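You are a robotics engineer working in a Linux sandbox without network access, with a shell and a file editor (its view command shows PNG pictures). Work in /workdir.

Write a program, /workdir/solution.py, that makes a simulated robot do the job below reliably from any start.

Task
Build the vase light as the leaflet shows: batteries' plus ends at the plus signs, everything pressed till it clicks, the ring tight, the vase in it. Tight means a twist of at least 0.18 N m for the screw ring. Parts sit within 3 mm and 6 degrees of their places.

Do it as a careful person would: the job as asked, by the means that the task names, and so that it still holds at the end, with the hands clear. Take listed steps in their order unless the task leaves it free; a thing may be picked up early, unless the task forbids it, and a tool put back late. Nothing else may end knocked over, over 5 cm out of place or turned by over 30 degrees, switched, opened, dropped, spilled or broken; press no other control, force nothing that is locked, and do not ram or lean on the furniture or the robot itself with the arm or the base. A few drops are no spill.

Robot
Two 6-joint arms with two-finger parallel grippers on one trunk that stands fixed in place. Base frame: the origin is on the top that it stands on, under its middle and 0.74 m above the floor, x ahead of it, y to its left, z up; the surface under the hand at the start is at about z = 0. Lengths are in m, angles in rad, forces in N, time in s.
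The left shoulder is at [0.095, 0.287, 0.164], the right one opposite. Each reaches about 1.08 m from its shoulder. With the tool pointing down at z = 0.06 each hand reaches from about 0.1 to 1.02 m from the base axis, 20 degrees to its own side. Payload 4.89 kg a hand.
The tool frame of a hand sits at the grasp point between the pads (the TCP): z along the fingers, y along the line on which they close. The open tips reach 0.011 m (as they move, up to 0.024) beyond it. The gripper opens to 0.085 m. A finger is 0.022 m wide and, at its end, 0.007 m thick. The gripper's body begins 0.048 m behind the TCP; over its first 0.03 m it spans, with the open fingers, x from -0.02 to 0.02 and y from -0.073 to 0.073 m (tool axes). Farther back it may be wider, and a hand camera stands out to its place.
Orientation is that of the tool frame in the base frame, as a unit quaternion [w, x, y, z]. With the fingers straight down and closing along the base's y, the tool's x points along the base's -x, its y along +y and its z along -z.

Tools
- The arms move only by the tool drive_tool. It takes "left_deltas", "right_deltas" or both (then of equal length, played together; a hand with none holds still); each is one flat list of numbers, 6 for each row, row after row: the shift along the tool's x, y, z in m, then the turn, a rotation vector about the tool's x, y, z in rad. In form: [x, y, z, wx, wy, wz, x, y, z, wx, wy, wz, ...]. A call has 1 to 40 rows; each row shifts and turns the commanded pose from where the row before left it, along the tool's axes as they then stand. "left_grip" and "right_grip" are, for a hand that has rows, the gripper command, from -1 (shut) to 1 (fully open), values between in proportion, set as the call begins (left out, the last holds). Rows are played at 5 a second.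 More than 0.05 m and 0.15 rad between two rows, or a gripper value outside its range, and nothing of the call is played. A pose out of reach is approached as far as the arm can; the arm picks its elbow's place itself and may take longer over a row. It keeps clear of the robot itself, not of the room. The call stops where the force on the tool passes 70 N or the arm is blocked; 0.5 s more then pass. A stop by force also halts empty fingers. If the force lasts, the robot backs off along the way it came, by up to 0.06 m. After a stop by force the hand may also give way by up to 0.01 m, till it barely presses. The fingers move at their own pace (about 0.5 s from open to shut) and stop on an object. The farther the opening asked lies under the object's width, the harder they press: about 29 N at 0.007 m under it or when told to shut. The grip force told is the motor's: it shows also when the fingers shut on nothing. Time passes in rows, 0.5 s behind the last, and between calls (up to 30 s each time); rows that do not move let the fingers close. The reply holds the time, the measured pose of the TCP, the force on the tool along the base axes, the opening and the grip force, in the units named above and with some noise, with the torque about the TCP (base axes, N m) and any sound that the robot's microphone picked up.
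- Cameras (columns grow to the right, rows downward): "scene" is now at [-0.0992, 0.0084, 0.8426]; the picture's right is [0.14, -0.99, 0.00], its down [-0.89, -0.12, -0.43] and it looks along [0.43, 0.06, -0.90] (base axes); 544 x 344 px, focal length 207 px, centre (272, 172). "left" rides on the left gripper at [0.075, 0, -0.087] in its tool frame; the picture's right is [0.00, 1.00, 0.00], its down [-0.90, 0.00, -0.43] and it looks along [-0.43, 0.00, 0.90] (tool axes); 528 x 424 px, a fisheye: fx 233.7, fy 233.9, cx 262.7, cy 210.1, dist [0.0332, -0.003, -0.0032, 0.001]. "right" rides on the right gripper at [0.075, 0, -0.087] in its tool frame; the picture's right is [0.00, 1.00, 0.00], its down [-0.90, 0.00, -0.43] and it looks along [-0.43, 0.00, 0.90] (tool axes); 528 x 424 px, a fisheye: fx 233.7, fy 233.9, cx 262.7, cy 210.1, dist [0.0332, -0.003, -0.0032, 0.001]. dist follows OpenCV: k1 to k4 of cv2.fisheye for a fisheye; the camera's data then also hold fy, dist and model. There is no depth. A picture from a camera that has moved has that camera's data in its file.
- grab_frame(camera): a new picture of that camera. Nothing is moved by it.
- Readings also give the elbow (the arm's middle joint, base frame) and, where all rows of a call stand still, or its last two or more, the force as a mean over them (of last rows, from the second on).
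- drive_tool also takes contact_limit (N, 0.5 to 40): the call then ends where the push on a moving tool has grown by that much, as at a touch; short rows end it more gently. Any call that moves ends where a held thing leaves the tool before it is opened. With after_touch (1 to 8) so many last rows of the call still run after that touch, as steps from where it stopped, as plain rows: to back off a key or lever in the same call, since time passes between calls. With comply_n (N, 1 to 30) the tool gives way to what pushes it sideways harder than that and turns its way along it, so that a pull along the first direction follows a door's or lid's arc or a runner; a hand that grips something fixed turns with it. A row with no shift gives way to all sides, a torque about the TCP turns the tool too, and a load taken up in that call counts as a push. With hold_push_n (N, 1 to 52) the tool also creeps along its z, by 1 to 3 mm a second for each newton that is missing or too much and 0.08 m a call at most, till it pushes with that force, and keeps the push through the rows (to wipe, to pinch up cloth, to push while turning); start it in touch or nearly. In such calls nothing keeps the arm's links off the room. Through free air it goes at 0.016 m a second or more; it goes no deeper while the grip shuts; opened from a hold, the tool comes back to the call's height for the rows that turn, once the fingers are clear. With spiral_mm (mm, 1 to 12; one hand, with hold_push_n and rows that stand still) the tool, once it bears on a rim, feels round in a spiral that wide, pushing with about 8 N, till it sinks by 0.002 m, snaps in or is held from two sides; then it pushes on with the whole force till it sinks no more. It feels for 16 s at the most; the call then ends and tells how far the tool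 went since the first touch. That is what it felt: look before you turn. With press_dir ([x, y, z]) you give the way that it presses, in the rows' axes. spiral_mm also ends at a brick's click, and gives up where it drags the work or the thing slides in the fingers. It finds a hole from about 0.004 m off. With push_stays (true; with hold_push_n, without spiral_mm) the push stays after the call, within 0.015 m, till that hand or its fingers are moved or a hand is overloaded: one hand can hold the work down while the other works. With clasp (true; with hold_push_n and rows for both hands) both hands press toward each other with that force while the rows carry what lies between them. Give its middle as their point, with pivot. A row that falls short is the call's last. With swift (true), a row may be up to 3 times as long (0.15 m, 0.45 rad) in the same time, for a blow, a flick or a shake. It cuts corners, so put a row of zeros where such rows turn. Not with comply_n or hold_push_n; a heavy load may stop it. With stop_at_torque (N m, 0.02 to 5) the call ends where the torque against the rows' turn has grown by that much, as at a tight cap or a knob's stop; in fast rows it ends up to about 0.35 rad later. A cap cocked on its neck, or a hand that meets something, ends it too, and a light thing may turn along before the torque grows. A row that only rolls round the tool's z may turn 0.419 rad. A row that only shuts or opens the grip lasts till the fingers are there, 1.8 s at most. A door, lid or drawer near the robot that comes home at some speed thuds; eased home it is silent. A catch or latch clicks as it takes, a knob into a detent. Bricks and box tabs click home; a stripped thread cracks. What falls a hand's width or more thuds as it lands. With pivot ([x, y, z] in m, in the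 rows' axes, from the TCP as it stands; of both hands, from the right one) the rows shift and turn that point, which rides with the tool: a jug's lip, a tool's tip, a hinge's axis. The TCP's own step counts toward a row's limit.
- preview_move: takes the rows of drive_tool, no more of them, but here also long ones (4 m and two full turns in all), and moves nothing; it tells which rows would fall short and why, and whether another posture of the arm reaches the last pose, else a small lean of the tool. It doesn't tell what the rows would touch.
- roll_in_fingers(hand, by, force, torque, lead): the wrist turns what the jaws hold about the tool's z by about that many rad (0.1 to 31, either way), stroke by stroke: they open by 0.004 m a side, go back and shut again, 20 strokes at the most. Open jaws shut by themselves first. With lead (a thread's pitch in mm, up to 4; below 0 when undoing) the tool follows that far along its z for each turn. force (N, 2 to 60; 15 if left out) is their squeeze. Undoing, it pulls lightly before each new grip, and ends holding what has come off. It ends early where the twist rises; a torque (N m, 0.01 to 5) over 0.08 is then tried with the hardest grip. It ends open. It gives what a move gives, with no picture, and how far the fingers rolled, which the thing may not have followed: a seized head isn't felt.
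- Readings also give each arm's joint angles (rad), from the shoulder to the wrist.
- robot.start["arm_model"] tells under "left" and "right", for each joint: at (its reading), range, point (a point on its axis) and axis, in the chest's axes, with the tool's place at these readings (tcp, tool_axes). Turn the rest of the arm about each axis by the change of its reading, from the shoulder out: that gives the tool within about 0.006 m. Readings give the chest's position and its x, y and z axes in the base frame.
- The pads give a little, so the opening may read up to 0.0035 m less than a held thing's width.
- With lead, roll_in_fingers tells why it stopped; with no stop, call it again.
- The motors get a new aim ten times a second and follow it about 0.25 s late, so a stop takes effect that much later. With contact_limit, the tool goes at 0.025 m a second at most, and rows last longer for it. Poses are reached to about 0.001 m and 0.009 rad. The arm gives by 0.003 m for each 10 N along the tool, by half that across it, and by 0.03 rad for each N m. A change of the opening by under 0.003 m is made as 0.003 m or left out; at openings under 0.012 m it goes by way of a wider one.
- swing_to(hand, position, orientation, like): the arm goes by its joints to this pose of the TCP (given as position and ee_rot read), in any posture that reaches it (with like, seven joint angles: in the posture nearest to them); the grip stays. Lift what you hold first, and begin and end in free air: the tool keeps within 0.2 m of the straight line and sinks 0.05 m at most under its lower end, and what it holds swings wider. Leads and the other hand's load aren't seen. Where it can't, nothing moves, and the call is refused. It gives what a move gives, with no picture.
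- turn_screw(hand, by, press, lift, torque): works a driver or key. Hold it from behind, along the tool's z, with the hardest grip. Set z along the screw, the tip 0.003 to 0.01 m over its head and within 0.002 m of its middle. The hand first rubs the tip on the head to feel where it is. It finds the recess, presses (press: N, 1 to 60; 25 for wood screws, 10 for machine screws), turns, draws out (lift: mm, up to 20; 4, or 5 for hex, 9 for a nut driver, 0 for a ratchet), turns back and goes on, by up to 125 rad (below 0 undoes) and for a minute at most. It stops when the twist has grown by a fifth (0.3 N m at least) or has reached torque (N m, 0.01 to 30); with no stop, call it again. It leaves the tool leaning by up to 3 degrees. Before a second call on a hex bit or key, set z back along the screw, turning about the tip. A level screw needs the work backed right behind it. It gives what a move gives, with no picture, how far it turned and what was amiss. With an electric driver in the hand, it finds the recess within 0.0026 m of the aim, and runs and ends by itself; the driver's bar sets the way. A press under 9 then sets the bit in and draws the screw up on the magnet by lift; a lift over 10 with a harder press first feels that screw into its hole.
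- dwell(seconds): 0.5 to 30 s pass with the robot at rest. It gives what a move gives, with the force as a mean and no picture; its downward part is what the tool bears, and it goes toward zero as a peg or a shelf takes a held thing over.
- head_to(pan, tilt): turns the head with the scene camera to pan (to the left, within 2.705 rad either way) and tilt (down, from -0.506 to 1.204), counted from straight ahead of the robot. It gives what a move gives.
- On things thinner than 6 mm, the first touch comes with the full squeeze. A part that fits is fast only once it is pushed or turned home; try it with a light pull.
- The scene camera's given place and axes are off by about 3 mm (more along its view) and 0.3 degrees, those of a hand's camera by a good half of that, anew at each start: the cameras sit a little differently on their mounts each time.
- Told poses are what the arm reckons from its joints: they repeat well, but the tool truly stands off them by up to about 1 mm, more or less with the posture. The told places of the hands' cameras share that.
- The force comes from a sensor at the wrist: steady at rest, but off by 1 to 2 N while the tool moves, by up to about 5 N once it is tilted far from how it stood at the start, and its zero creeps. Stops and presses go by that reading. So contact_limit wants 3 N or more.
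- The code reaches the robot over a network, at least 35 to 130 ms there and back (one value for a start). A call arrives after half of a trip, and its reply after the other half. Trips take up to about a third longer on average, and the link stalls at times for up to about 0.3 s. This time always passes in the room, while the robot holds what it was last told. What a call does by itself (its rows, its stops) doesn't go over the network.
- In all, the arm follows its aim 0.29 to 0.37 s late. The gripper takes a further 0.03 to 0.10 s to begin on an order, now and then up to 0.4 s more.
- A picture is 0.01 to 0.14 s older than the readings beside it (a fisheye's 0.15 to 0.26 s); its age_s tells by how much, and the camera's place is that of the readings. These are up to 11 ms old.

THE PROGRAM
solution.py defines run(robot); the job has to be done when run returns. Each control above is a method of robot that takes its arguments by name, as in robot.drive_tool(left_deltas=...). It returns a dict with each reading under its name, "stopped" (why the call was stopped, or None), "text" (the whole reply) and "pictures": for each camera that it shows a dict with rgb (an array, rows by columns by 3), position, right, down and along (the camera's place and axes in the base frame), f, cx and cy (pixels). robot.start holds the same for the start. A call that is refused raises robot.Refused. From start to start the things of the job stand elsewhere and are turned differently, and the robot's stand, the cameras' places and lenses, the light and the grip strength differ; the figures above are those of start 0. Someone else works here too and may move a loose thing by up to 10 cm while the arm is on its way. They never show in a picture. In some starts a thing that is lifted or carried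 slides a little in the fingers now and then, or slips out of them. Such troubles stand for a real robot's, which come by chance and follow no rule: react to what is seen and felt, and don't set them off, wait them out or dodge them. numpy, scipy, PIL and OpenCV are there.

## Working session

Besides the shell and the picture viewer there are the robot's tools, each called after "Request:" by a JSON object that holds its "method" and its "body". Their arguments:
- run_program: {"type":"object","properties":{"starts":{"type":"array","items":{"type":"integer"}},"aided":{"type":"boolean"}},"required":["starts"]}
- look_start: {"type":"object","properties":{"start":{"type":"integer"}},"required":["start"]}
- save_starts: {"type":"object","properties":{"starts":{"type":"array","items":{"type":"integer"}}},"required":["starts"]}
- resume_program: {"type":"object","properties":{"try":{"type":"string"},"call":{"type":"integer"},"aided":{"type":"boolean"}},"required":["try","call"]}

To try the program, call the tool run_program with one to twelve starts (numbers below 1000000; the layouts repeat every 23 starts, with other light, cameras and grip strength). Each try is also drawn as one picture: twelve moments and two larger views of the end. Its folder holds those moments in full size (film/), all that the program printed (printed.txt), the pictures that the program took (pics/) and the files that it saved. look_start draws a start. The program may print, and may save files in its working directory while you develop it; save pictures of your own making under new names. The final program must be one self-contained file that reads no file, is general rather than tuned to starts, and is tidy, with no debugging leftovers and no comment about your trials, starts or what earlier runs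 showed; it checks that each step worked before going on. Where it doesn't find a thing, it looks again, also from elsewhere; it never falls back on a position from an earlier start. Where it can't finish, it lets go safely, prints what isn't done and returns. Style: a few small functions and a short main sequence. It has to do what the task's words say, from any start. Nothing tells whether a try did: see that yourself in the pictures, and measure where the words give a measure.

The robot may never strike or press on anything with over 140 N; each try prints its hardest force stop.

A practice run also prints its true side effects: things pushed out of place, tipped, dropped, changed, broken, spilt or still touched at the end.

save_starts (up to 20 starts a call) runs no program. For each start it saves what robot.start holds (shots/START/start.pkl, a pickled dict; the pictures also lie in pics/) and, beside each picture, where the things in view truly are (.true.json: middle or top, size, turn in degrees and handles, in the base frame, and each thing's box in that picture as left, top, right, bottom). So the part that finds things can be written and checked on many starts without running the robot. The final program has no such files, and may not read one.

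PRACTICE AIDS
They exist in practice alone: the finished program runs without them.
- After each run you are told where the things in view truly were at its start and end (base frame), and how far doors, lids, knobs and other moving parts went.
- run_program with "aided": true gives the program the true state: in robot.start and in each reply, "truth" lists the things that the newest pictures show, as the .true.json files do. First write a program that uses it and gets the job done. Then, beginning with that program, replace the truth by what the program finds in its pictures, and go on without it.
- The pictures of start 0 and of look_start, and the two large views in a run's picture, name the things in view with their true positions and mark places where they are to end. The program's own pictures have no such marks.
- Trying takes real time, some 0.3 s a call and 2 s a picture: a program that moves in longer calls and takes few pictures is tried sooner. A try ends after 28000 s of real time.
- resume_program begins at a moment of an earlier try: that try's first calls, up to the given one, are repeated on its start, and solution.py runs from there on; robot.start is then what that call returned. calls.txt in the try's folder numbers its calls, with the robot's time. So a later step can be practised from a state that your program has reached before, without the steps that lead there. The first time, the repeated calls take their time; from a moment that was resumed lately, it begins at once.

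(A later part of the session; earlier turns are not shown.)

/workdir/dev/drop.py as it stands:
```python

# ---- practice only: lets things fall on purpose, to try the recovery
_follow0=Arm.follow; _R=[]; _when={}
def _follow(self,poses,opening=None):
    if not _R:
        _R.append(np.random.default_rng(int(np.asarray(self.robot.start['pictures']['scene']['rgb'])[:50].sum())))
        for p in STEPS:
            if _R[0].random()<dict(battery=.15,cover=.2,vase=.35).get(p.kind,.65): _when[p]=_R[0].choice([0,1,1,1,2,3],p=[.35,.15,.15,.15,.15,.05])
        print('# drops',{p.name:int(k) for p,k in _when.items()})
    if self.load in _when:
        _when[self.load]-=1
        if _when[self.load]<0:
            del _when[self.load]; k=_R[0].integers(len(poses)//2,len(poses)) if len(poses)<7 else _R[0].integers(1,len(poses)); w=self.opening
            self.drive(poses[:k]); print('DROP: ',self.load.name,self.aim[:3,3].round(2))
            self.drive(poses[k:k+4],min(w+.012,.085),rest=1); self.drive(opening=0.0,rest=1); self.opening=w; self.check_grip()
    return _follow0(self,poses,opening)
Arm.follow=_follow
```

```bash
cd /workdir; ls; ls dev; wc -l src/*.py; cat dev/build.sh
```

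```text
dev
log.txt
pics
runs
shots
solution.py
src
src_v1
src_v2
src_v3
start0
tab.py
aided.py
allfake.sh
base0.py
base1.py
bh.pkl
bh.py
bh2.pkl
bh2.py
bh3.pkl
bh3.py
build.sh
cal.py
chk1.py
chk2.py
cols.py
cr.py
data.py
dims.py
drop.py
ev.py
evf.py
evg.py
evh.py
evl.py
evl2.py
evl3.py
evn.py
evp.py
evs.py
evw.py
fake.py
fake2.py
fdat.py
feas.py
fev.py
fev2.py
fit1.pkl
fit1.py
fit2.py
fm_both.pkl
fm_hull.pkl
fsc.py
fsd.py
g239.py
g247.py
geo.py
hook.py
index.pkl
index.py
kin.py
land.py
layouts.py
lg.sh
lib.py
loads.pkl
loads2.pkl
mounts.pkl
mounts.py
nb.py
own.py
pads.py
pp.py
probe.sh
probe_head.py
pv.py
resume.py
sheet.py
show.py
shown.py
sub.py
sum.sh
t.py
turn.py
vs.py
vs2.py
   69 src/a_head.py
   79 src/b_kit.py
   95 src/c_body.py
  364 src/d_see.py
  217 src/e_room.py
  257 src/f_arm.py
  419 src/g_job.py
 1500 total
#!/bin/bash
# build.sh [spy|drop|final]
cd /workdir; cat src/*.py > solution.py
[ "$1" = final ] && sed -i '/# DEBUG$/d' solution.py
[ "$1" != final ] && cat dev/hook.py >> solution.py
[ "$1" = drop ] && cat dev/drop.py >> solution.py
python3 -c "import ast;ast.parse(open('solution.py').read())"; wc -l solution.py
[ -f dev/$1.py ] && [ "$1" != drop ] && cat dev/$1.py >> solution.py
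true
```

```bash
cd /workdir; cat src/a_head.py src/b_kit.py src/c_body.py
```

```text
"""Builds the vase light: batteries, cover, lamp puck, diffuser cap, screw ring, knob and vase.

Lengths are in m, angles in rad, forces in N. A pose is a 4 x 4 matrix in the base frame; a
thing's own frame lies under its middle, with x along its length.
"""
from copy import copy
from dataclasses import dataclass, replace
from functools import cache, cached_property, partial
from itertools import product

import cv2
import numpy as np
from numpy.linalg import inv, norm
from scipy.ndimage import map_coordinates
from scipy.sparse.csgraph import dijkstra
from scipy.spatial import ConvexHull
from scipy.spatial.distance import cdist
from scipy.spatial.transform import Rotation


class Trouble(Exception):
    """A step did not work."""


# ---------------------------------------------------------------------------- poses

RANDOM = np.random.default_rng(0)
UP = np.array([0.0, 0.0, 1.0])
TOOL_DOWN = np.diag([-1.0, 1.0, -1.0, 1.0])


def frame(position, rotation):
    result = np.zeros(rotation.shape[:-2] + (4, 4))
    result[..., :3, :3], result[..., :3, 3], result[..., 3, 3] = rotation, position, 1.0
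    return result


def pose(x=0.0, y=0.0, z=0.0, yaw=0.0, pitch=0.0):
    return frame([x, y, z], Rotation.from_euler("ZY", [yaw, pitch]).as_matrix())


def spins(count):
    return np.array([pose(yaw=yaw) for yaw in np.linspace(0, 2 * np.pi, count, endpoint=False)])


def transformed(by, points):
    return points @ np.swapaxes(by[..., :3, :3], -1, -2) + by[..., None, :3, 3]


def step_between(a, b):
    """The shift and the rotation vector that lead from pose a to pose b, along a's axes."""
    change = inv(a) @ b
    return np.concatenate([change[..., :3, 3], Rotation.from_matrix(change[..., :3, :3]).as_rotvec()], -1)


def stepped(a, step):
    return a @ frame(step[..., :3], Rotation.from_rotvec(step[..., 3:]).as_matrix())


def line(a, b, spacing=0.04):
    """Poses along the straight way from a to b, without a."""
    step = step_between(a, b)
    count = int(max(norm(step[:3]) / spacing, norm(step[3:]) / 0.14)) + 1
    return stepped(a, np.outer(np.arange(1, count + 1) / count, step))


def apart(a, b):
    return norm(a[:2, 3] - b[:2, 3])

# ---------------------------------------------------------------------------- the kit

@dataclass(frozen=True)
class Part:
    name: str
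    size: tuple             # length, width, height
    corner: float           # radius of the outline's corners
    grip_at: tuple          # where the TCP stands to hold it
    handle: tuple           # length and width of what the fingers close on
    seat: tuple = ()        # x, y, z and yaw of its place, in the plinth's frame
    rests: float = 0        # how high over its place it rests before it is pressed or screwed in
    tipped: float = 0       # 1 if it lies on its side, with x pointing to its top; 2 if it stands on its head

    @property
    def kind(self):
        return self.name.split()[-1]

    @property
    def clicks(self):
        return self.kind in ("battery", "cover", "puck", "knob")

    @property
    def is_round(self):
        return self.size[0] == self.size[1]

    @property
    def forms(self):
        """The part upright, and in each of the ways that it can lie after a fall."""
        return FORMS[self.name]

    def width_in(self, grip):
        return norm(grip[:2, 1] * self.handle)

    def opening_for(self, grip):
        return self.width_in(grip) + 0.013

    def on(self, plinth):
        return plinth @ pose(*self.seat)

    def block(self, place):
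        return place, self.size, self.corner


def tipped(part, quarters):
    """A round part after a fall by so many quarter turns."""
    width, _, height = part.size
    if quarters == 1:
        part = replace(part, size=(height, width, width), corner=0.003, handle=(height, width))
    return replace(part, grip_at=(0, 0, max(part.size[2], 0.031) / 2 + 0.016), tipped=quarters)


def turned_up(part, form):
    """The frame of a less tipped form in that of a fallen part."""
    return pose(z=part.size[2] / 2, pitch=(part.tipped - form.tipped) * np.pi / 2) @ pose(z=-form.size[2] / 2)


COLLAR, SHAFT, BAY = (0.062, 0.012), (0.012, -0.036), (-0.052, 0.012)
PLINTH = Part("plinth", (0.2, 0.11, 0.03), 0.008, (*COLLAR, 0.054), (0.051, 0.051))
# A battery's x points to its plus end.
BATTERY = Part("first battery", (0.05, 0.014, 0.014), 0, (0, 0, 0.028), (0.05, 0.014), (-0.068, 0.012, 0.012, np.pi / 2), 0.004)
SECOND_BATTERY = replace(BATTERY, name="second battery", seat=(-0.036, 0.012, 0.012, np.pi / 2))
COVER = Part("battery cover", (0.086, 0.061, 0.019), 0.004, (0, 0, 0.032), (0.03, 0.014), (*BAY, 0.027), 0.0015)
PUCK = Part("lamp puck", (0.032, 0.032, 0.023), 0.016, (0, 0, 0.037), (0.032, 0.032), (*COLLAR, 0.03), 0.009)
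CAP = Part("diffuser cap", (0.041, 0.041, 0.015), 0.0205, (0, 0, 0.026), (0.041, 0.041), (*COLLAR, 0.042))
RING = Part("screw ring", (0.056, 0.056, 0.032), 0.028, (0, 0, 0.028), (0.055, 0.055), (*COLLAR, 0.036), 0.004)
KNOB = Part("dimmer knob", (0.022, 0.022, 0.017), 0.011, (0, 0, 0.027), (0.021, 0.021), (*SHAFT, 0.03), 0.0015)
VASE = Part("vase", (0.056, 0.056, 0.115), 0.028, (0, 0, 0.11), (0.034, 0.034), (*COLLAR, 0.06))
STEPS = [BATTERY, SECOND_BATTERY, COVER, PUCK, CAP, RING, KNOB, VASE]
FORMS = {part.name: [part] for part in (PLINTH, BATTERY, SECOND_BATTERY)}
FORMS |= {part.name: [part, tipped(part, 1), tipped(part, 2)] for part in (PUCK, CAP, RING, KNOB)}
FORMS[COVER.name] = [COVER, replace(COVER, grip_at=(0, 0, 0.029), handle=COVER.size[:2], tipped=2)]
FORMS[VASE.name] = [VASE, replace(tipped(VASE, 1), grip_at=(-0.015, 0, 0.038))]
# Stood on its end and leaning over this far, the cover tips the right way up when it is let go.
LEANING_COVER = replace(COVER, size=(0.1, 0.061, 0.086), tipped=0.88)
THREAD_PITCH, THREAD_ANGLE = 0.002, 4 * np.pi
IN_HOLDER = 0.008   # how high the batteries lie in their holder
ON_PLINTH = 0.009   # what lies higher than this lies on the plinth
LEAFLET_LEAN = pose(pitch=0.52)


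# ---------------------------------------------------------------------------- the robot's shape

SIDE = {"left": 1, "right": -1}
UPPER_ARM, FOREARM, WRIST_STEP, WRIST_ASIDE, HAND_LENGTH = 0.425, 0.392, 0.1, 0.134, 0.242
FINGERTIPS = 0.024  # how far the shut fingers reach beyond the TCP
# Joints are counted as: heading, lift, elbow, and the hand's pitch, tilt and roll.
JOINT_LOW = np.array([-2.9, -1.5, 0.3, -1.0, -1.0, -2.9])
JOINT_HIGH = np.array([2.9, 1.8, 2.73, 1.0, 1.0, 2.9])
JOINT_COST = np.array([1.0, 0.8, 0.6, 0.5, 0.5, 0.3])
# Groups of an arm's spheres.
COLUMN, TRUNK, LINKS, WRIST, HAND = slice(0, 3), slice(0, 13), slice(3, 31), slice(20, 35), slice(24, None)


def shoulder_of(hand):
    return np.array([0.06, 0.42 * SIDE[hand], 0.164])


def joints_at(hand, tools):
    """The joints, elbow up, that reach these poses of the TCP; NaN where there are none."""
    wrist = tools[..., :3, 3] - HAND_LENGTH * tools[..., :3, 2] - shoulder_of(hand)
    with np.errstate(invalid="ignore"):
        out = np.sqrt(wrist[..., 0] ** 2 + wrist[..., 1] ** 2 - WRIST_ASIDE ** 2)
        heading = np.angle((wrist[..., 0] + 1j * wrist[..., 1]) * (np.nan_to_num(out) + 1j * SIDE[hand] * WRIST_ASIDE))
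        turned = Rotation.from_euler("z", -heading) * Rotation.from_matrix((tools @ TOOL_DOWN)[..., :3, :3])
        pitch, tilt, roll = turned.as_euler("YXZ").T
        ahead, above = out - WRIST_STEP * np.cos(pitch), wrist[..., 2] + WRIST_STEP * np.sin(pitch)
        elbow = np.arccos((ahead ** 2 + above ** 2 - UPPER_ARM ** 2 - FOREARM ** 2) / (2 * UPPER_ARM * FOREARM))
    lift = np.arctan2(ahead, above) - np.arctan2(FOREARM * np.sin(elbow), UPPER_ARM + FOREARM * np.cos(elbow))
    return np.stack([heading, lift, elbow, pitch, tilt, roll], -1)


def hand_spheres(opening, load):
    """Rows of x, y, z and radius that cover the gripper, its camera and its load, in the tool's frame."""
    spheres = [(0, 0, z, 0.042) for z in (-0.26, -0.22, -0.18, -0.14, -0.1)]
    spheres += [(0.075, 0, -0.1, 0.028), (0.04, 0, -0.115, 0.025), (-0.04, 0, -0.125, 0.025)]
    for side in (-1, 1):
        pad = side * opening / 2
        spheres += [(0, side * 0.052, -0.064, 0.022), (0, pad + side * 0.016, -0.035, 0.018),
                    (0, pad + side * 0.004, -0.008, 0.013), (0, pad + side * 0.002, 0.012, 0.012)]
    if load:
        radius = max(load.size[:2]) / 2
        spheres += [(0, 0, load.grip_at[2] - share * load.size[2], radius) for share in (0.3, 0.6)]
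    return np.array(spheres)


def arm_shape(hand, joints, opening=0.085, load=None):
    """For each row of joints: the TCP's pose, and spheres that cover the whole arm."""
    heading, lift, elbow, pitch = (joints[:, i, None] for i in range(4))
    ahead = np.hstack([np.cos(heading), np.sin(heading), 0 * heading])
    inward = SIDE[hand] * np.cross(ahead, UP)
    shoulder = shoulder_of(hand) + 0 * ahead
    bend = shoulder + UPPER_ARM * (ahead * np.sin(lift) + UP * np.cos(lift))
    wrist = bend + FOREARM * (ahead * np.sin(lift + elbow) + UP * np.cos(lift + elbow))
    knee = wrist + WRIST_ASIDE * inward
    flange = knee + WRIST_STEP * (ahead * np.cos(pitch) - UP * np.sin(pitch))
    axes = (Rotation.from_euler("z", joints[:, 0]) * Rotation.from_euler("YXZ", joints[:, 3:])).as_matrix() @ TOOL_DOWN[:3, :3]
    tools = frame(flange + HAND_LENGTH * axes[..., 2], axes)
    links = [(shoulder - 0.13 * UP, shoulder, 0.064, 3),
             (shoulder + 0.05 * inward, shoulder + 0.158 * inward, 0.06, 3),
             (shoulder + 0.138 * inward, bend + 0.138 * inward, 0.054, 7),
             (bend + 0.03 * inward, bend + 0.16 * inward, 0.06, 3),
             (bend, wrist, 0.043, 8),
             (wrist - 0.03 * inward, knee, 0.042, 4),
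             (knee, flange, 0.042, 3)]
    covers = hand_spheres(opening, load)
    centres = [np.linspace(a, b, count, axis=1) for a, b, _, count in links] + [transformed(tools, covers[:, :3])]
    radii = np.concatenate([[radius] * count for *_, radius, count in links] + [covers[:, 3]])
    return tools, np.dstack([np.hstack(centres), np.tile(radii, (len(joints), 1))])


def gap_to_spheres(spheres, others):
    """For each set of spheres, the smallest gap to the others (one set for all, or one for each)."""
    a, b = spheres[..., :3], others[..., :3]
    squared = (a * a).sum(-1)[..., None] + (b * b).sum(-1)[..., None, :] - 2 * a @ np.swapaxes(b, -1, -2)
    return (np.sqrt(np.abs(squared)) - spheres[..., 3, None] - others[..., None, :, 3]).min((-1, -2))


def gap_to_blocks(spheres, blocks):
    """The same for blocks, each given by the pose of its foot, its size and its corner radius."""
    gap = np.full(len(spheres), np.inf)
    for foot, size, corner in blocks:
        half = np.array(size) / 2
        outside = np.abs(transformed(inv(foot), spheres[..., :3]) - half * UP) - half + [corner, corner, 0]
        sideways = norm(np.maximum(outside[..., :2], 0), axis=-1) - corner
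        distance = np.hypot(np.maximum(sideways, 0), np.maximum(outside[..., 2], 0))
        gap = np.minimum(gap, (distance - spheres[..., 3]).min(-1))
    return gap


CAMERA_POST = [(pose(), (0.095, 0.095, 0.09), 0.047),
               (pose(-0.025, 0, 0.085), (0.2, 0.056, 0.018), 0.0),
               (pose(0, 0, 0.1, pitch=-0.24), (0.05, 0.04, 0.28), 0.02),
               (pose(-0.07, 0, 0.35, pitch=-0.1), (0.07, 0.05, 0.6), 0.025)]
```

```bash
cd /workdir; cat src/d_see.py src/e_room.py
```

```text
# ---------------------------------------------------------------------------- how things look

# The middle and the spread of each colour, as logarithms of brightness, red/green and green/blue over the table's.
COLOURS = {"wood": ((-0.1, 0.0, 0.0), (0.3, 0.035, 0.05)),
           "walnut": ((-0.6, 0.06, -0.11), (0.35, 0.05, 0.055)),
           "grey": ((-0.5, -0.17, -0.29), (0.7, 0.06, 0.08)),
           "slate": ((-0.9, -0.17, -0.31), (0.3, 0.05, 0.07)),
           "dark": ((-0.8, -0.05, -0.1), (0.35, 0.2, 0.25)),
           "shade": ((-0.3, -0.14, -0.24), (0.2, 0.05, 0.07)),
           "white": ((0.35, -0.15, -0.27), (0.25, 0.04, 0.06)),
           "cream": ((0.25, -0.11, -0.17), (0.18, 0.03, 0.045)),
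           "yellow": ((0.34, 0.01, 0.8), (0.2, 0.06, 0.35)),
           "brass": ((-0.35, 0.12, 0.85), (0.5, 0.07, 0.32)),
           "orange": ((-0.08, 0.43, 0.62), (0.25, 0.13, 0.42)),
           "green": ((-0.3, -0.85, -0.05), (0.5, 0.25, 0.15))}


def slab(length, width, corner, *heights, at=(0, 0)):
    """Points round a rectangle with rounded corners, at each of the heights."""
    angles = (np.arange(48) + 0.5) * np.pi / 24
    ways = np.c_[np.cos(angles), np.sin(angles)]
    outline = corner * ways + np.sign(ways) * [length / 2 - corner, width / 2 - corner] + at
    return np.vstack([np.insert(outline, 2, z, axis=1) for z in heights])


def lathe(*profile, at=(0, 0)):
    """Points on a round body, given by pairs of radius and height."""
    return np.vstack([slab(2 * radius, 2 * radius, radius, z, at=at) for radius, z in profile])


def block_solid(foot, size, corner, margin=0.0):
    return transformed(foot, slab(size[0] + margin, size[1] + margin, corner, *np.linspace(-margin, size[2], 5)))


def rod(start, end):
    """The upper half of a stretch of a battery."""
    points = transformed(pose(z=0.007, pitch=np.pi / 2), lathe((0.0069, start), (0.0069, end)))
    return points[points[:, 2] > 0.0045]


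VASE_BODY = lathe((0.0222, 0.016), (0.0262, 0.028), (0.0282, 0.04), (0.0277, 0.048), (0.0245, 0.06), (0.0186, 0.075), (0.012, 0.099))
# A shape is a list of convex solids, each with its colour if it has a sure one.
SHAPES = {
    "plinth": [("walnut", slab(0.1992, 0.1096, 0.008, 0.0, 0.029)),
               ("grey", slab(0.08, 0.0537, 0, 0.029, at=BAY)),
               (None, lathe((0.0229, 0.029), (0.0229, 0.0402), at=COLLAR)),
               (None, lathe((0.0172, 0.0402), at=COLLAR))],
    "battery": [("green", rod(-0.0244, 0.0085)), ("white", rod(0.0085, 0.0228))],
    "cover": [("slate", slab(0.0854, 0.0608, 0.004, 0.0052))],
    "puck": [("white", lathe((0.0158, 0.021))), ("yellow", lathe((0.0067, 0.0228)))],
    "cap": [("white", lathe((0.0204, 0.0), (0.0204, 0.014)))],
    "ring": [("brass", lathe((0.0272, 0.0), (0.0272, 0.0316))), (None, lathe((0.0134, 0.0225)))],
    "knob": [("cream", lathe((0.0109, 0.0), (0.0108, 0.0119), (0.0086, 0.0148)))],
    "vase": [("orange", VASE_BODY)],
}
# Where a part looks different after a fall: by its kind and by how it is tipped.
SHAPES |= {
    ("cover", 2): [("slate", slab(0.0854, 0.0608, 0.004, 0.0045))],
    ("puck", 1): [("grey", lathe((0.0158, 0.0), (0.0158, 0.021)))],
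    ("puck", 2): [("grey", lathe((0.0158, 0.0)))],
    ("cap", 2): [("shade", lathe((0.0204, 0.0), (0.0204, 0.014)))],
    ("ring", 1): SHAPES["ring"][:1],
    ("knob", 2): SHAPES["knob"] + [("dark", lathe((0.0031, 0.0)))],
}
# What a match with the upturned shape counts against one with the upright shape, which has the same outline.
UPTURNED_WEIGHT = {"cover": 1.0, "puck": 0.85, "cap": 1.7, "ring": 1.03, "knob": 2.4}
OPEN_FINGERS = [np.vstack([slab(0.0198, 0.0068, 0, -0.0261, 0.0098, at=(0, side * 0.0453)),
                           [[0.0099, side * 0.0535, z] for z in (-0.0261, -0.0037)]]) for side in (-1, 1)]
BALL = lathe(*[(np.cos(angle), np.sin(angle)) for angle in np.linspace(-1.4, 1.4, 9)])[::3]


def gripper_solids(opening):
    return [slab(0.044, 0.2, 0, -0.06, -0.047)] + [slab(0.025, 0.15, 0, -0.05, 0.024, at=(0, side * (opening / 2 + 0.0745)))
                                                   for side in (-1, 1)]


def solids_of(part):
    solids = SHAPES.get((part.kind, part.tipped), SHAPES[part.kind])
    return [(colour, transformed(turned_up(part, part.forms[0]), points)) for colour, points in solids]


def shapes_of(part, fitted=()):
    """The solids of a part, and those of each part fitted on it."""
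    return [[transformed(place, points) for _, points in solids_of(each)]
            for each, place in [(part, pose())] + [(other, pose(*other.seat)) for other in fitted if other.kind != "battery"]]


@cache
def marks_of(part):
    """For each of a part's colours, points that show it from above; the last ones lie on the table round it."""
    solids = solids_of(part)
    height = solids[0][1][:, 2].max()
    margin = 0.004 + 0.35 * height
    spots = RANDOM.uniform(-1, 1, (30000, 2)) * (np.array(part.size[:2]) / 2 + 2 * margin)
    inside = np.array([-(np.insert(spots, 2, 1, axis=1) @ ConvexHull(points[:, :2]).equations.T).max(1) for _, points in solids])
    marks = [(colour, spots[(inside[k] > 0.002) & (inside[k + 1:] < -0.003).all(0)], np.percentile(points[:, 2], 75))
             for k, (colour, points) in enumerate(solids) if colour]
    marks.append(("wood", spots[abs(inside.max(0) + margin) < 0.001], height / 2))
    return [(colour, np.insert(chosen[:40], 2, z, axis=1)) for colour, chosen, z in marks]


# ---------------------------------------------------------------------------- pictures

CELL = 0.005
TABLE_GRID = np.stack(np.meshgrid(np.arange(-0.5, 1.1, CELL), np.arange(-1.0, 1.3, CELL), [0.0], indexing="ij"), -1)[:, :, 0]


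def cells_of(points):
    return tuple(np.round((points[..., :2] - TABLE_GRID[0, 0, :2]) / CELL).astype(int).T)


def blurred(image, sigma):
    return cv2.GaussianBlur(image.astype(np.float32), (0, 0), sigma)


def told_camera(shot):
    return frame(shot["position"], Rotation.from_matrix(np.array([shot[k] for k in ("right", "down", "along")]).T).as_matrix())


class Picture:
    """One picture, with the camera's pose and a mask of the pixels that none of the screening solids covers."""

    def __init__(self, shot, camera, screens=()):
        self.shot, self.camera = shot, camera
        self.rgb = blurred(shot["rgb"], 0.7)
        rows, columns = np.indices(self.rgb.shape[:2])
        self.open = np.float32(np.hypot(columns - shot["cx"], rows - shot["cy"]) < (255 if "dist" in shot else np.inf))
        for points in screens:
            self.hide(self.open, points)

    def pixels(self, points):
        x, y, z = np.moveaxis(transformed(inv(self.camera), points), -1, 0)
        shot = self.shot
        if "dist" in shot:
            angle = np.minimum(np.arctan2(np.hypot(x, y), z), 1.7)
            scale = angle * np.polyval([*shot["dist"][::-1], 1], angle ** 2) / (np.hypot(x, y) + 1e-12)
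        else:
            scale = 1 / np.maximum(z, 0.01)
        return np.stack([shot["cx"] + shot["f"] * x * scale, shot["cy"] + shot.get("fy", shot["f"]) * y * scale], -1) - 0.5

    def sample(self, image, points):
        """The image's values where these points (rows by columns by 3) appear; 0 outside of it."""
        return cv2.remap(image, self.pixels(points).astype(np.float32), None, cv2.INTER_LINEAR)

    def outline(self, points):
        """Points on a convex solid, a few pixels apart, that make its outline in this picture."""
        sights = points - self.camera[:3, 3]
        middle = (sights / norm(sights, axis=1)[:, None]).mean(0)
        flat = sights @ np.linalg.svd(middle[None])[2][1:].T / np.maximum(sights @ middle, 1e-4)[:, None]
        hull = cv2.convexHull(np.float32(flat), returnPoints=False)[:, 0]
        corners = points[np.append(hull, hull[0])]
        along = np.append(0, np.cumsum(norm(np.diff(self.pixels(corners), axis=0), axis=1)))
        stops = np.linspace(0, along[-1], int(np.clip(along[-1] / 3, 16, 300)), endpoint=False)
        return np.stack([np.interp(stops, along, axis) for axis in corners.T], -1)

    def hide(self, mask, points):
        points = points[transformed(inv(self.camera), points)[:, 2] > 0.01]
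        if len(points) > 8:
            cv2.fillPoly(mask, [np.int32(np.round(self.pixels(self.outline(points)).clip(-5000, 5000)))], 0)

    def without(self, solids):
        """The same picture with these solids screening it, too."""
        other = copy(self)
        other.open = self.open.copy()
        for points in solids:
            self.hide(other.open, points)
        return other

    @cached_property
    def shows(self):
        """For each colour, how well each pixel agrees with it; light and cast are taken from the bare table nearby."""
        red, green, blue = np.log(blurred(self.shot["rgb"], 1.0) + 4).transpose(2, 0, 1)
        colour = np.dstack([(red + green) / 2, red - green, green - blue])
        nearby = norm(TABLE_GRID - self.camera[:3, 3] * [1, 1, 0], axis=2) < 0.2 + 0.6 * self.camera[2, 3]
        below = self.sample(colour, TABLE_GRID)[nearby & (self.sample(self.open, TABLE_GRID) == 1)]
        warm = below[below[:, 1:].sum(1) > np.percentile(below[:, 1:].sum(1), 80) - 0.15]
        local = typical = np.median(warm[warm[:, 0] > np.percentile(warm[:, 0], 70) - 0.4], axis=0)
        for spread in ([0.6, 0.1, 0.13], [0.35, 0.08, 0.11]):
            wood = (norm((colour - local) / spread, axis=2) < 1) * self.open
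            small = cv2.resize(np.dstack([colour, self.open]) * wood[..., None], None, fx=0.125, fy=0.125, interpolation=cv2.INTER_AREA)
            small = blurred(small, 2.5) + 0.05 * blurred(small, 8) + 1e-4 * np.append(typical, 1)
            local = cv2.resize(small[..., :3] / small[..., 3:], wood.shape[::-1])
        return {name: np.float32(1 / (1 + (norm((colour - local - middle) / spread, axis=2) / 2) ** 6))
                for name, (middle, spread) in COLOURS.items()}

    def map_of(self, colour, height=0.0):
        return self.sample(self.shows[colour] * self.open, TABLE_GRID + height * UP)

    def likeness(self, marks, places):
        """How well the picture agrees with the marks at each of these poses, from 0 to 1; what is hidden counts half."""
        scores = []
        for colour, points in marks:
            image = np.dstack([self.shows[colour] * self.open, self.open])
            shown, free = np.vstack([self.sample(image, transformed(some, points)).mean(1)
                                     for some in np.array_split(places, len(places) // 20000 + 1)]).T
            scores.append((shown + 0.04) / (free + 0.08))
        return np.prod(scores, 0) ** (1 / len(marks))

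    def in_view(self, part, place):
        """The share of the part's marks that are open to view, if the camera looks down on it."""
        marks = transformed(place, np.vstack([points for _, points in marks_at(part, place[2, 3])]))
        return self.sample(self.open, marks[None]).mean() * (apart(place, self.camera) < self.camera[2, 3])

    def centred(self, colour, points, place, steps):
        """The pose, one of the steps away, at which the solid's outline best fences in its colour."""
        image = self.shows[colour] * self.open
        rim = transformed(inv(place), self.outline(transformed(place, points)))
        outward = 0.003 * (rim - points.mean(0)) / norm(rim - points.mean(0), axis=1)[:, None]
        inner, outer = (self.sample(image, transformed(place @ steps, ring)).mean(1) for ring in (rim - outward, rim + outward))
        return place @ steps[np.argmax(inner - outer > (inner - outer).max() - 0.01)]

    def edges_near(self, points, free, reach):
        """For a solid's outline where it is free: rows of its point, the edge's pixel, normal and steepness."""
        ring = self.outline(points)
        at = self.pixels(ring)
        normals = (np.roll(at, 1, 0) - np.roll(at, -1, 0))[:, ::-1] * [1, -1]
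        normals /= norm(normals, axis=1)[:, None] + 1e-9
        offsets = np.arange(-reach, reach + 0.1, 0.2)
        across = (at[:, None] + offsets[:, None] * normals[:, None]).T[::-1]
        profile = np.stack([map_coordinates(self.rgb[..., c], across, prefilter=False) for c in range(3)], -1)
        slope = np.gradient(profile, offsets, axis=0)
        change = np.dstack([np.cross(profile, slope) / norm(profile.mean(0) + 1, axis=1)[:, None], 0.2 * slope])
        steep = norm(np.roll(change, 1, 1) + change + np.roll(change, -1, 1), axis=2)   # hue counts, shading hardly
        best = offsets[np.argmax(steep * np.exp(-0.1 * (offsets[:, None] / reach) ** 2), 0)]
        at_foot = ring[:, 2] < points[:, 2].min() + 0.1 * np.ptp(points[:, 2]) - 1e-4   # where its shadow blurs the edge
        rows = np.c_[ring, at + best[:, None] * normals, normals, steep.max(0) * (abs(best) < reach - 0.1)]
        return rows[~at_foot & map_coordinates(free, across, order=0).all(0)]

    def match_edges(self, shapes, place, reach):
        """The same for shapes at this pose, of which the later ones hide the earlier ones."""
        free, found = self.open.copy(), []
        for shape in reversed(shapes):
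            found += [self.edges_near(transformed(place, points), free, reach) for points in shape]
            self.hide(free, transformed(place, np.vstack(shape)))
        return np.vstack(found)

    def fit(self, shapes, place, give):
        """Steps the pose, each way by about give, till the outlines lie on edges; also gives the share that then does."""
        ways = np.diag(give)[np.array(give) > 0]
        values, unit = np.zeros(len(ways)), np.eye(len(ways))
        for reach in (7, 4, 2):
            matched_at = stepped(place, values @ ways)
            edges = self.match_edges(shapes, matched_at, reach)
            is_edge = edges[:, 7] > 2

            def misses(values):
                points = transformed(stepped(place, values @ ways) @ inv(matched_at), edges[:, :3])
                return ((self.pixels(points) - edges[:, 3:5]) * edges[:, 5:7]).sum(1)

            slopes = np.array([misses(values + 0.01 * one) - misses(values) for one in unit]) / 0.01
            for _ in range(5):
                miss = misses(values)
                weighted = slopes * is_edge / (1 + (4 * miss / reach) ** 2)
                values = values - np.linalg.solve(weighted @ slopes.T + unit, weighted @ miss + values)
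        return stepped(place, values @ ways), (is_edge & (abs(misses(values)) < 1)).sum() / max(len(edges), 12)


@cache
def nudges(turn):
    """Small steps on the table, the smallest first."""
    shifts = np.linspace(-0.012, 0.012, 11)
    grid = sorted(product(shifts, shifts, np.unique(np.linspace(-turn, turn, 7))), key=lambda step: norm(np.multiply(step, [1, 1, 0.05])))
    return np.array([pose(x, y, yaw=yaw) for x, y, yaw in grid])


def candidates(spots, turns):
    return (frame(spots, np.tile(np.eye(3), (len(spots), 1, 1)))[:, None] @ turns).reshape(-1, 4, 4)


def sureness(find):
    return find[0]


def marks_at(part, height):
    return marks_of(part)[:-1] if height > ON_PLINTH else marks_of(part)
< truncated lines 277-321 >
...0, 0]) for z in slides]
    moved, support = max(fits, key=lambda fit: fit[1] - 0.1 * (abs(step_between(tool, fit[0])[2]) > 0.0025))
    step = step_between(tool, moved)
    return stepped(pose(), step * (abs(step) > [1, 1, 0.0025, 0.012, 1, 1]) * (support > 0.58)) @ held


def find_table(picture):
    """The pose of the table's far left corner; x points away from the robot, y to the left."""
    wood = np.uint8(picture.map_of("wood") > 0.5)
    wood = cv2.morphologyEx(cv2.medianBlur(wood, 3), cv2.MORPH_OPEN, np.ones((9, 9), np.uint8))
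    _, labels, stats, _ = cv2.connectedComponentsWithStats(wood)
    points = TABLE_GRID[(stats[labels, cv2.CC_STAT_AREA] > 800) & (wood > 0)][::5, :2]
    if len(points) < 1000:
        raise Trouble("the table is not seen")
    yaws = np.radians(np.arange(-70, 70, 0.5))
    yaw = yaws[np.argmin([np.ptp(points @ [np.cos(yaw), np.sin(yaw)]) for yaw in yaws])]
    return pose(yaw=yaw) @ pose(*(points @ pose(yaw=yaw)[:2, :2]).max(0))


def find_leaflet(picture, table):
    """The pose of the middle of the leaflet's foot, x pointing to its back."""
    def on_sheet(across, up):
        return transformed(LEAFLET_LEAN, np.array([[0, y, z] for y in across for z in up]))

    along = np.linspace(-0.2, 0.2, 30)
    marks = [("white", on_sheet(along, [0.01])), ("white", on_sheet([-0.203, 0.203], np.linspace(0.01, 0.2, 12))),
             ("wood", on_sheet(along, [-0.015])), ("wood", on_sheet([-0.226, 0.226], np.linspace(-0.01, 0.06, 8)))]
    at_foot = (blurred(picture.map_of("white"), 3) > 0.15) & (blurred(picture.map_of("wood"), 3) > 0.2)
    turns = np.array([frame([0, 0, 0], table[:3, :3]) @ pose(yaw=yaw) for yaw in np.linspace(-0.5, 0.5, 21)])
    tries = candidates(TABLE_GRID[::2, ::2][at_foot[::2, ::2]], turns)
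    scores = picture.likeness(marks, tries)
    if scores.max() < 0.5:
        raise Trouble("the leaflet is not seen")
    return tries[scores.argmax()]


def find_mount(shot, told):
    """The camera's true pose in the tool's frame, from where the open fingers show; also the share of them that does."""
    picture = Picture(shot, np.eye(4))
    fingers = [transformed(inv(told), points) for points in OPEN_FINGERS]
    fits = [picture.fit([fingers], pose(0, y, z), [0.001, 0.001, 0.002, 0.002, 0.002, 0.002])
            for y, z in [(0, 0), (-0.002, 0), (0.002, 0), (0, -0.003), (0, 0.003)]]
    step, support = max(fits, key=lambda fit: fit[1])
    return told @ inv(step), support


# ---------------------------------------------------------------------------- what stands where

# How sure a picture has to be of a part in a new place; the parts that are easiest to tell come first.
SURE = {PLINTH: 0.55, VASE: 0.42, RING: 0.5, COVER: 0.6, BATTERY: 0.55, SECOND_BATTERY: 0.55, PUCK: 0.6, CAP: 0.6, KNOB: 0.58}
CLUTTER_HEIGHT = 0.11
OWN_GROUND = 0.17   # this far round the kit's parts, nothing else stands on the table


class Room:
    def __init__(self, robot):
        self.robot = robot
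        self.arms = []
        self.table = self.leaflet = None
        self.places = {}        # the poses of the loose parts, as far as they are known
        self.first_seen = {}    # where they stood at first
        self.last_seen = {}     # where the lost ones were
        self.fitted = []
        self.snags = []         # blocks where a fingertip ran into something
        self.barred = {}        # for each hand, joints that turned out not to be reachable
        self.bare = np.zeros(TABLE_GRID.shape[:2], bool)
        self.holder = self.bare.copy()      # where the batteries' holder stands, which looks like wood

    def leaflet_block(self):
        """The leaflet without its lowest strip, against which a part may have rolled."""
        return self.leaflet @ LEAFLET_LEAN @ pose(0.05, 0, 0.025), (0.1, 0.43, 0.285), 0.0

    def blocks(self, without=()):
        """All that the arms have to keep clear of; leaving out the plinth also leaves out what is fitted on it."""
        walls = [(self.table @ pose(0.52, 0, -1), (1.0, 6.0, 3.0), 0.0), (self.table @ pose(0, 0.8, -1), (6.0, 1.0, 3.0), 0.0)]
        places = {part: place for part, place in self.places.items() if part not in without}
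        if PLINTH in places:
            places.update({part: part.on(places[PLINTH]) for part in self.fitted})
        return CAMERA_POST + [self.leaflet_block()] + walls + self.snags + [part.block(place) for part, place in places.items()]

    def gap_to_strange(self, spheres):
        """For each set of spheres, the smallest gap to what may stand beyond the kit's own ground."""
        inside = np.max([OWN_GROUND - norm(spheres[..., :2] - place[:2, 3], axis=-1) for place in self.first_seen.values()]
                        + [spheres[..., 2] - CLUTTER_HEIGHT], axis=0)
        return (inside - spheres[..., 3]).min(-1)

    def bare_spots(self, radius):
        """The points on the kit's own ground that have nothing within this radius."""
        disc = cv2.getStructuringElement(cv2.MORPH_ELLIPSE, (2 * round(radius / CELL) + 1,) * 2)
        spots = TABLE_GRID[cv2.filter2D(np.float32(self.bare), -1, disc / disc.sum()) > 0.98]
        spheres = np.insert(spots + 0.01 * UP, 3, radius, axis=1)[:, None]
        return spots[(gap_to_blocks(spheres, self.blocks()) > 0) & (self.gap_to_strange(spheres) > 0.01)]

    def has_been_bare(self, place):
        return blurred(self.bare, 0.01 / CELL)[cells_of(place[:3, 3])] > 0.25

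    def can_slide(self, way):
        """Whether the plinth stays on the bare table and off all things as it goes through these poses."""
        rim = np.array([[x, y, 0.015] for x in np.linspace(-0.1, 0.1, 9) for y in np.linspace(-0.055, 0.055, 5)])
        points = transformed(np.array([self.places[PLINTH], *way]), rim)
        gaps = gap_to_blocks(np.insert(points, 3, 0.0, axis=2), self.blocks(without=[PLINTH]))
        left_behind = np.abs(transformed(inv(self.places[PLINTH]), points[-1])[:, :2]) > [0.125, 0.08]
        return gaps[1:].min() > min(gaps[0], 0.035) - 0.002 and self.bare[cells_of(points[-1, left_behind.any(1)])].all()

    def is_in_seat(self, part):
        """Whether a loose part lies in its place on the plinth."""
        if part not in self.places or PLINTH not in self.places:
            return False
        off = step_between(part.on(self.places[PLINTH]), self.places[part])
        turn = 0 if part.is_round else np.sin(off[5]) if part == COVER else off[5]
        return norm(off[:2]) < 0.005 and abs(off[2] - part.rests / 2) < part.rests / 2 + 0.005 and abs(turn) < 0.15

    def lost(self, part, near):
        self.places.pop(part, None)
        self.last_seen[part.forms[0]] = near

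    def form_of(self, part):
        """The part as it was last seen to stand or lie."""
        return next((form for form in part.forms if form in self.places), part)

    def arm_solids(self, looking=None):
        balls = np.vstack([arm.spheres()[0, :HAND.start if arm is looking else None] for arm in self.arms])
        return [ball[:3] + BALL * (ball[3] + 0.004) for ball in balls]

    def map_bare_table(self, picture):
        for part, place in self.places.items():
            if part.kind == "battery" and place[2, 3] == IN_HOLDER:
                self.holder |= norm(TABLE_GRID - place[:3, 3], axis=2) < 0.05
        self.bare = (self.bare | (picture.map_of("wood") > 0.7)) & ~self.holder

    def view_of(self, picture, part):
        """The picture, but if it is for the plinth, without what lies loose on it."""
        on_it = [block_solid(*other.block(place), margin=0.004) for other, place in self.places.items() if place[2, 3] > ON_PLINTH]
        return picture.without(on_it) if part == PLINTH and on_it else picture

    def find(self, picture, part, guess):
        return find_part(self.view_of(picture, part), part, guess, self.fitted if part == PLINTH else ())

    def was_lost(self, part):
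        return part.forms[0] in self.last_seen

    def guesses(self, picture, part):
        """Where the picture may show the part: anywhere on the table, and if it was lost, also on the plinth."""
        is_battery, was_lost = part.kind == "battery", self.was_lost(part)
        height = IN_HOLDER if is_battery and not was_lost else 0.0
        guesses = [best_guess(self.view_of(picture, part), part, height, self.blocks(without=part.forms))]
        if is_battery and was_lost and guesses[0] is not None and self.holder[cells_of(guesses[0][:3, 3])]:
            guesses[0][2, 3] = IN_HOLDER / 2
        if was_lost and part != PLINTH and PLINTH in self.places:
            plinth = self.places[PLINTH]
            taken = [other.block(other.on(plinth)) for other in self.fitted if other != COVER or part.tipped]
            guesses.append(best_guess(picture, part, 0.022 if is_battery else 0.03, taken))
            if not part.tipped:
                guesses.append(part.on(plinth) @ pose(z=part.rests))
        return [guess for guess in guesses if guess is not None]

    def find_anew(self, picture, part):
        """Like find, but wherever the part may be."""
        others = [place for other, place in self.places.items() if other != part and PLINTH not in (part, other)]
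        turns = spins(12 if part.tipped == 1 else 1)
        finds = [self.find(picture, part, guess @ turn) for guess in self.guesses(picture, part) for turn in turns]
        finds = [(sure, place) for sure, place in finds
                 if picture.in_view(part, place) > 0.6 and all(apart(place, other) > 0.008 for other in others)
                 and (not part.tipped or place[2, 3] > ON_PLINTH or self.has_been_bare(place))]
        return max(finds, key=sureness, default=(0, None))

    def follow_up(self, picture, part, found):
        """For a part that shows badly in its place: the better of that find and a new one, if it is good enough."""
        anew = self.find_anew(picture, part)
        if anew[0] > found[0] and not (part.tipped and apart(anew[1], found[1]) < 0.012):
            found = anew
        if found[0] > SURE[part.forms[0]] * (0.6 if apart(found[1], self.places[part]) < 0.12 else 1):
            self.places[part] = found[1]
            return True
        return False

    def discover(self, picture, part):
        """Looks all over the picture for a part whose place isn't known; a lost one may lie any way up."""
        forms = part.forms if self.was_lost(part) else [part]
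        sure, place, form = max([(*self.find_anew(picture, form), form) for form in forms], key=sureness)
        if sure > SURE[part]:
            self.places[form] = place
            self.first_seen.setdefault(part, place)

    def notice(self, picture, wanted=None):
        """Takes the places of the loose parts from a picture; gives the known ones that it shows."""
        away = self.fitted + [arm.load.forms[0] for arm in self.arms if arm.load]
        finds = {part: self.find(picture, part, place) for part, place in self.places.items()
                 if part == wanted or picture.in_view(part, place) > 0.5}
        seen = [part for part in finds if finds[part][0] > SURE[part.forms[0]]]
        self.places.update({part: finds[part][1] for part in seen})
        for part in [self.form_of(part) for part in SURE if part not in away]:
            if part not in self.places:
                self.discover(picture, part)
            elif part in finds and part not in seen and self.follow_up(picture, part, finds[part]):
                seen.append(part)
        self.map_bare_table(picture)
        return seen

    def locate(self, arm, part, closely=False):
        """Looks from where the hand stands; tells whether the part is there as it was. If not seen, it counts as lost."""
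        picture, place = arm.look(), self.places[part]
        if closely and self.was_lost(part) and part.kind in UPTURNED_WEIGHT:
            sure, found, form = find_form(picture, part, place)
            if sure > 0.4:
                del self.places[part]
                self.places[form] = found
                return form == part
        if part not in self.notice(picture, part):
            self.lost(part, place)
        return part in self.places

    def shows_vase(self, arm):
        """Whether the vase's colour shows over the ring, if faintly, as the ring shines through it."""
        return arm.look().likeness(marks_of(VASE)[:1], VASE.on(self.places[PLINTH])[None])[0] > 0.19

    def look_at(self, arms, point):
        """Takes a picture from high over this point, with the hand that gets there best."""
        cameras = np.array([pose(point[0, 3] + x, point[1, 3] + y, z) for z in (0.3, 0.36)
                            for x in np.linspace(-0.1, 0.1, 5) for y in np.linspace(-0.1, 0.1, 5)])
        tools = (cameras[:, None] @ spins(12) @ TOOL_DOWN @ pose(-0.04)).reshape(-1, 4, 4)
        off = norm((tools @ pose(0.04))[:, :2, 3] - point[:2, 3], axis=1)
        merit = np.array([arm.rate(tools[:, None], self.blocks(), OPEN, arm.load) - 10 * off for arm in arms])
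        if np.isfinite(merit).any():
            which, best = np.unravel_index(np.argmax(merit + RANDOM.uniform(0, 0.3, merit.shape)), merit.shape)
            arms[which].travel([tools[best]], None if arms[which].load else OPEN)
            self.notice(arms[which].look())

    def viewpoints(self):
        return [self.leaflet @ pose(-ahead, left) for ahead, left in
                [(0.26, 0.36), (0.26, -0.08), (0.42, 0.14), (0.1, 0.2), (0.45, 0.5), (0.42, -0.25), (0.05, 0.55)]]

    def survey(self, tried):
        """Finds the table and the leaflet with the head's camera, and then the parts in front of the leaflet."""
        for arm in self.arms:
            arm.rise(arm.aim[2, 3] + (0.02 if tried else 0.1))
        if tried:
            pan, tilt = self.robot.start["head pan, tilt"]
            self.robot.head_to(pan=pan - 0.15 * tried * (-1) ** tried, tilt=tilt)
        shot = self.robot.grab_frame(camera="scene")["pictures"]["scene"]
        scene = Picture(shot, told_camera(shot), self.arm_solids())
        self.table = find_table(scene)
        self.leaflet = find_leaflet(scene, self.table)
        self.map_bare_table(scene)
        for arm in self.arms:
            arm.retreat = arm_shape(arm.hand, arm.stands()[-1:])[1][0, TRUNK]
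        for point in self.viewpoints()[:2]:
            self.look_at(self.arms, point)

    def search(self, arms, part):
        """The part's pose; if it isn't known, looks for it from one place after another."""
        points = self.viewpoints()
        if part in self.last_seen:
            near = self.last_seen[part]
            points = [near] + sorted(points + [near], key=lambda point: apart(point, near))
        for point in points:
            if self.form_of(part) not in self.places:
                self.look_at(arms, point)
        if part not in self.places:
            raise Trouble("it has fallen over" if self.form_of(part).tipped else f"the {part.name} is nowhere to be seen")
        return self.places[part]
```

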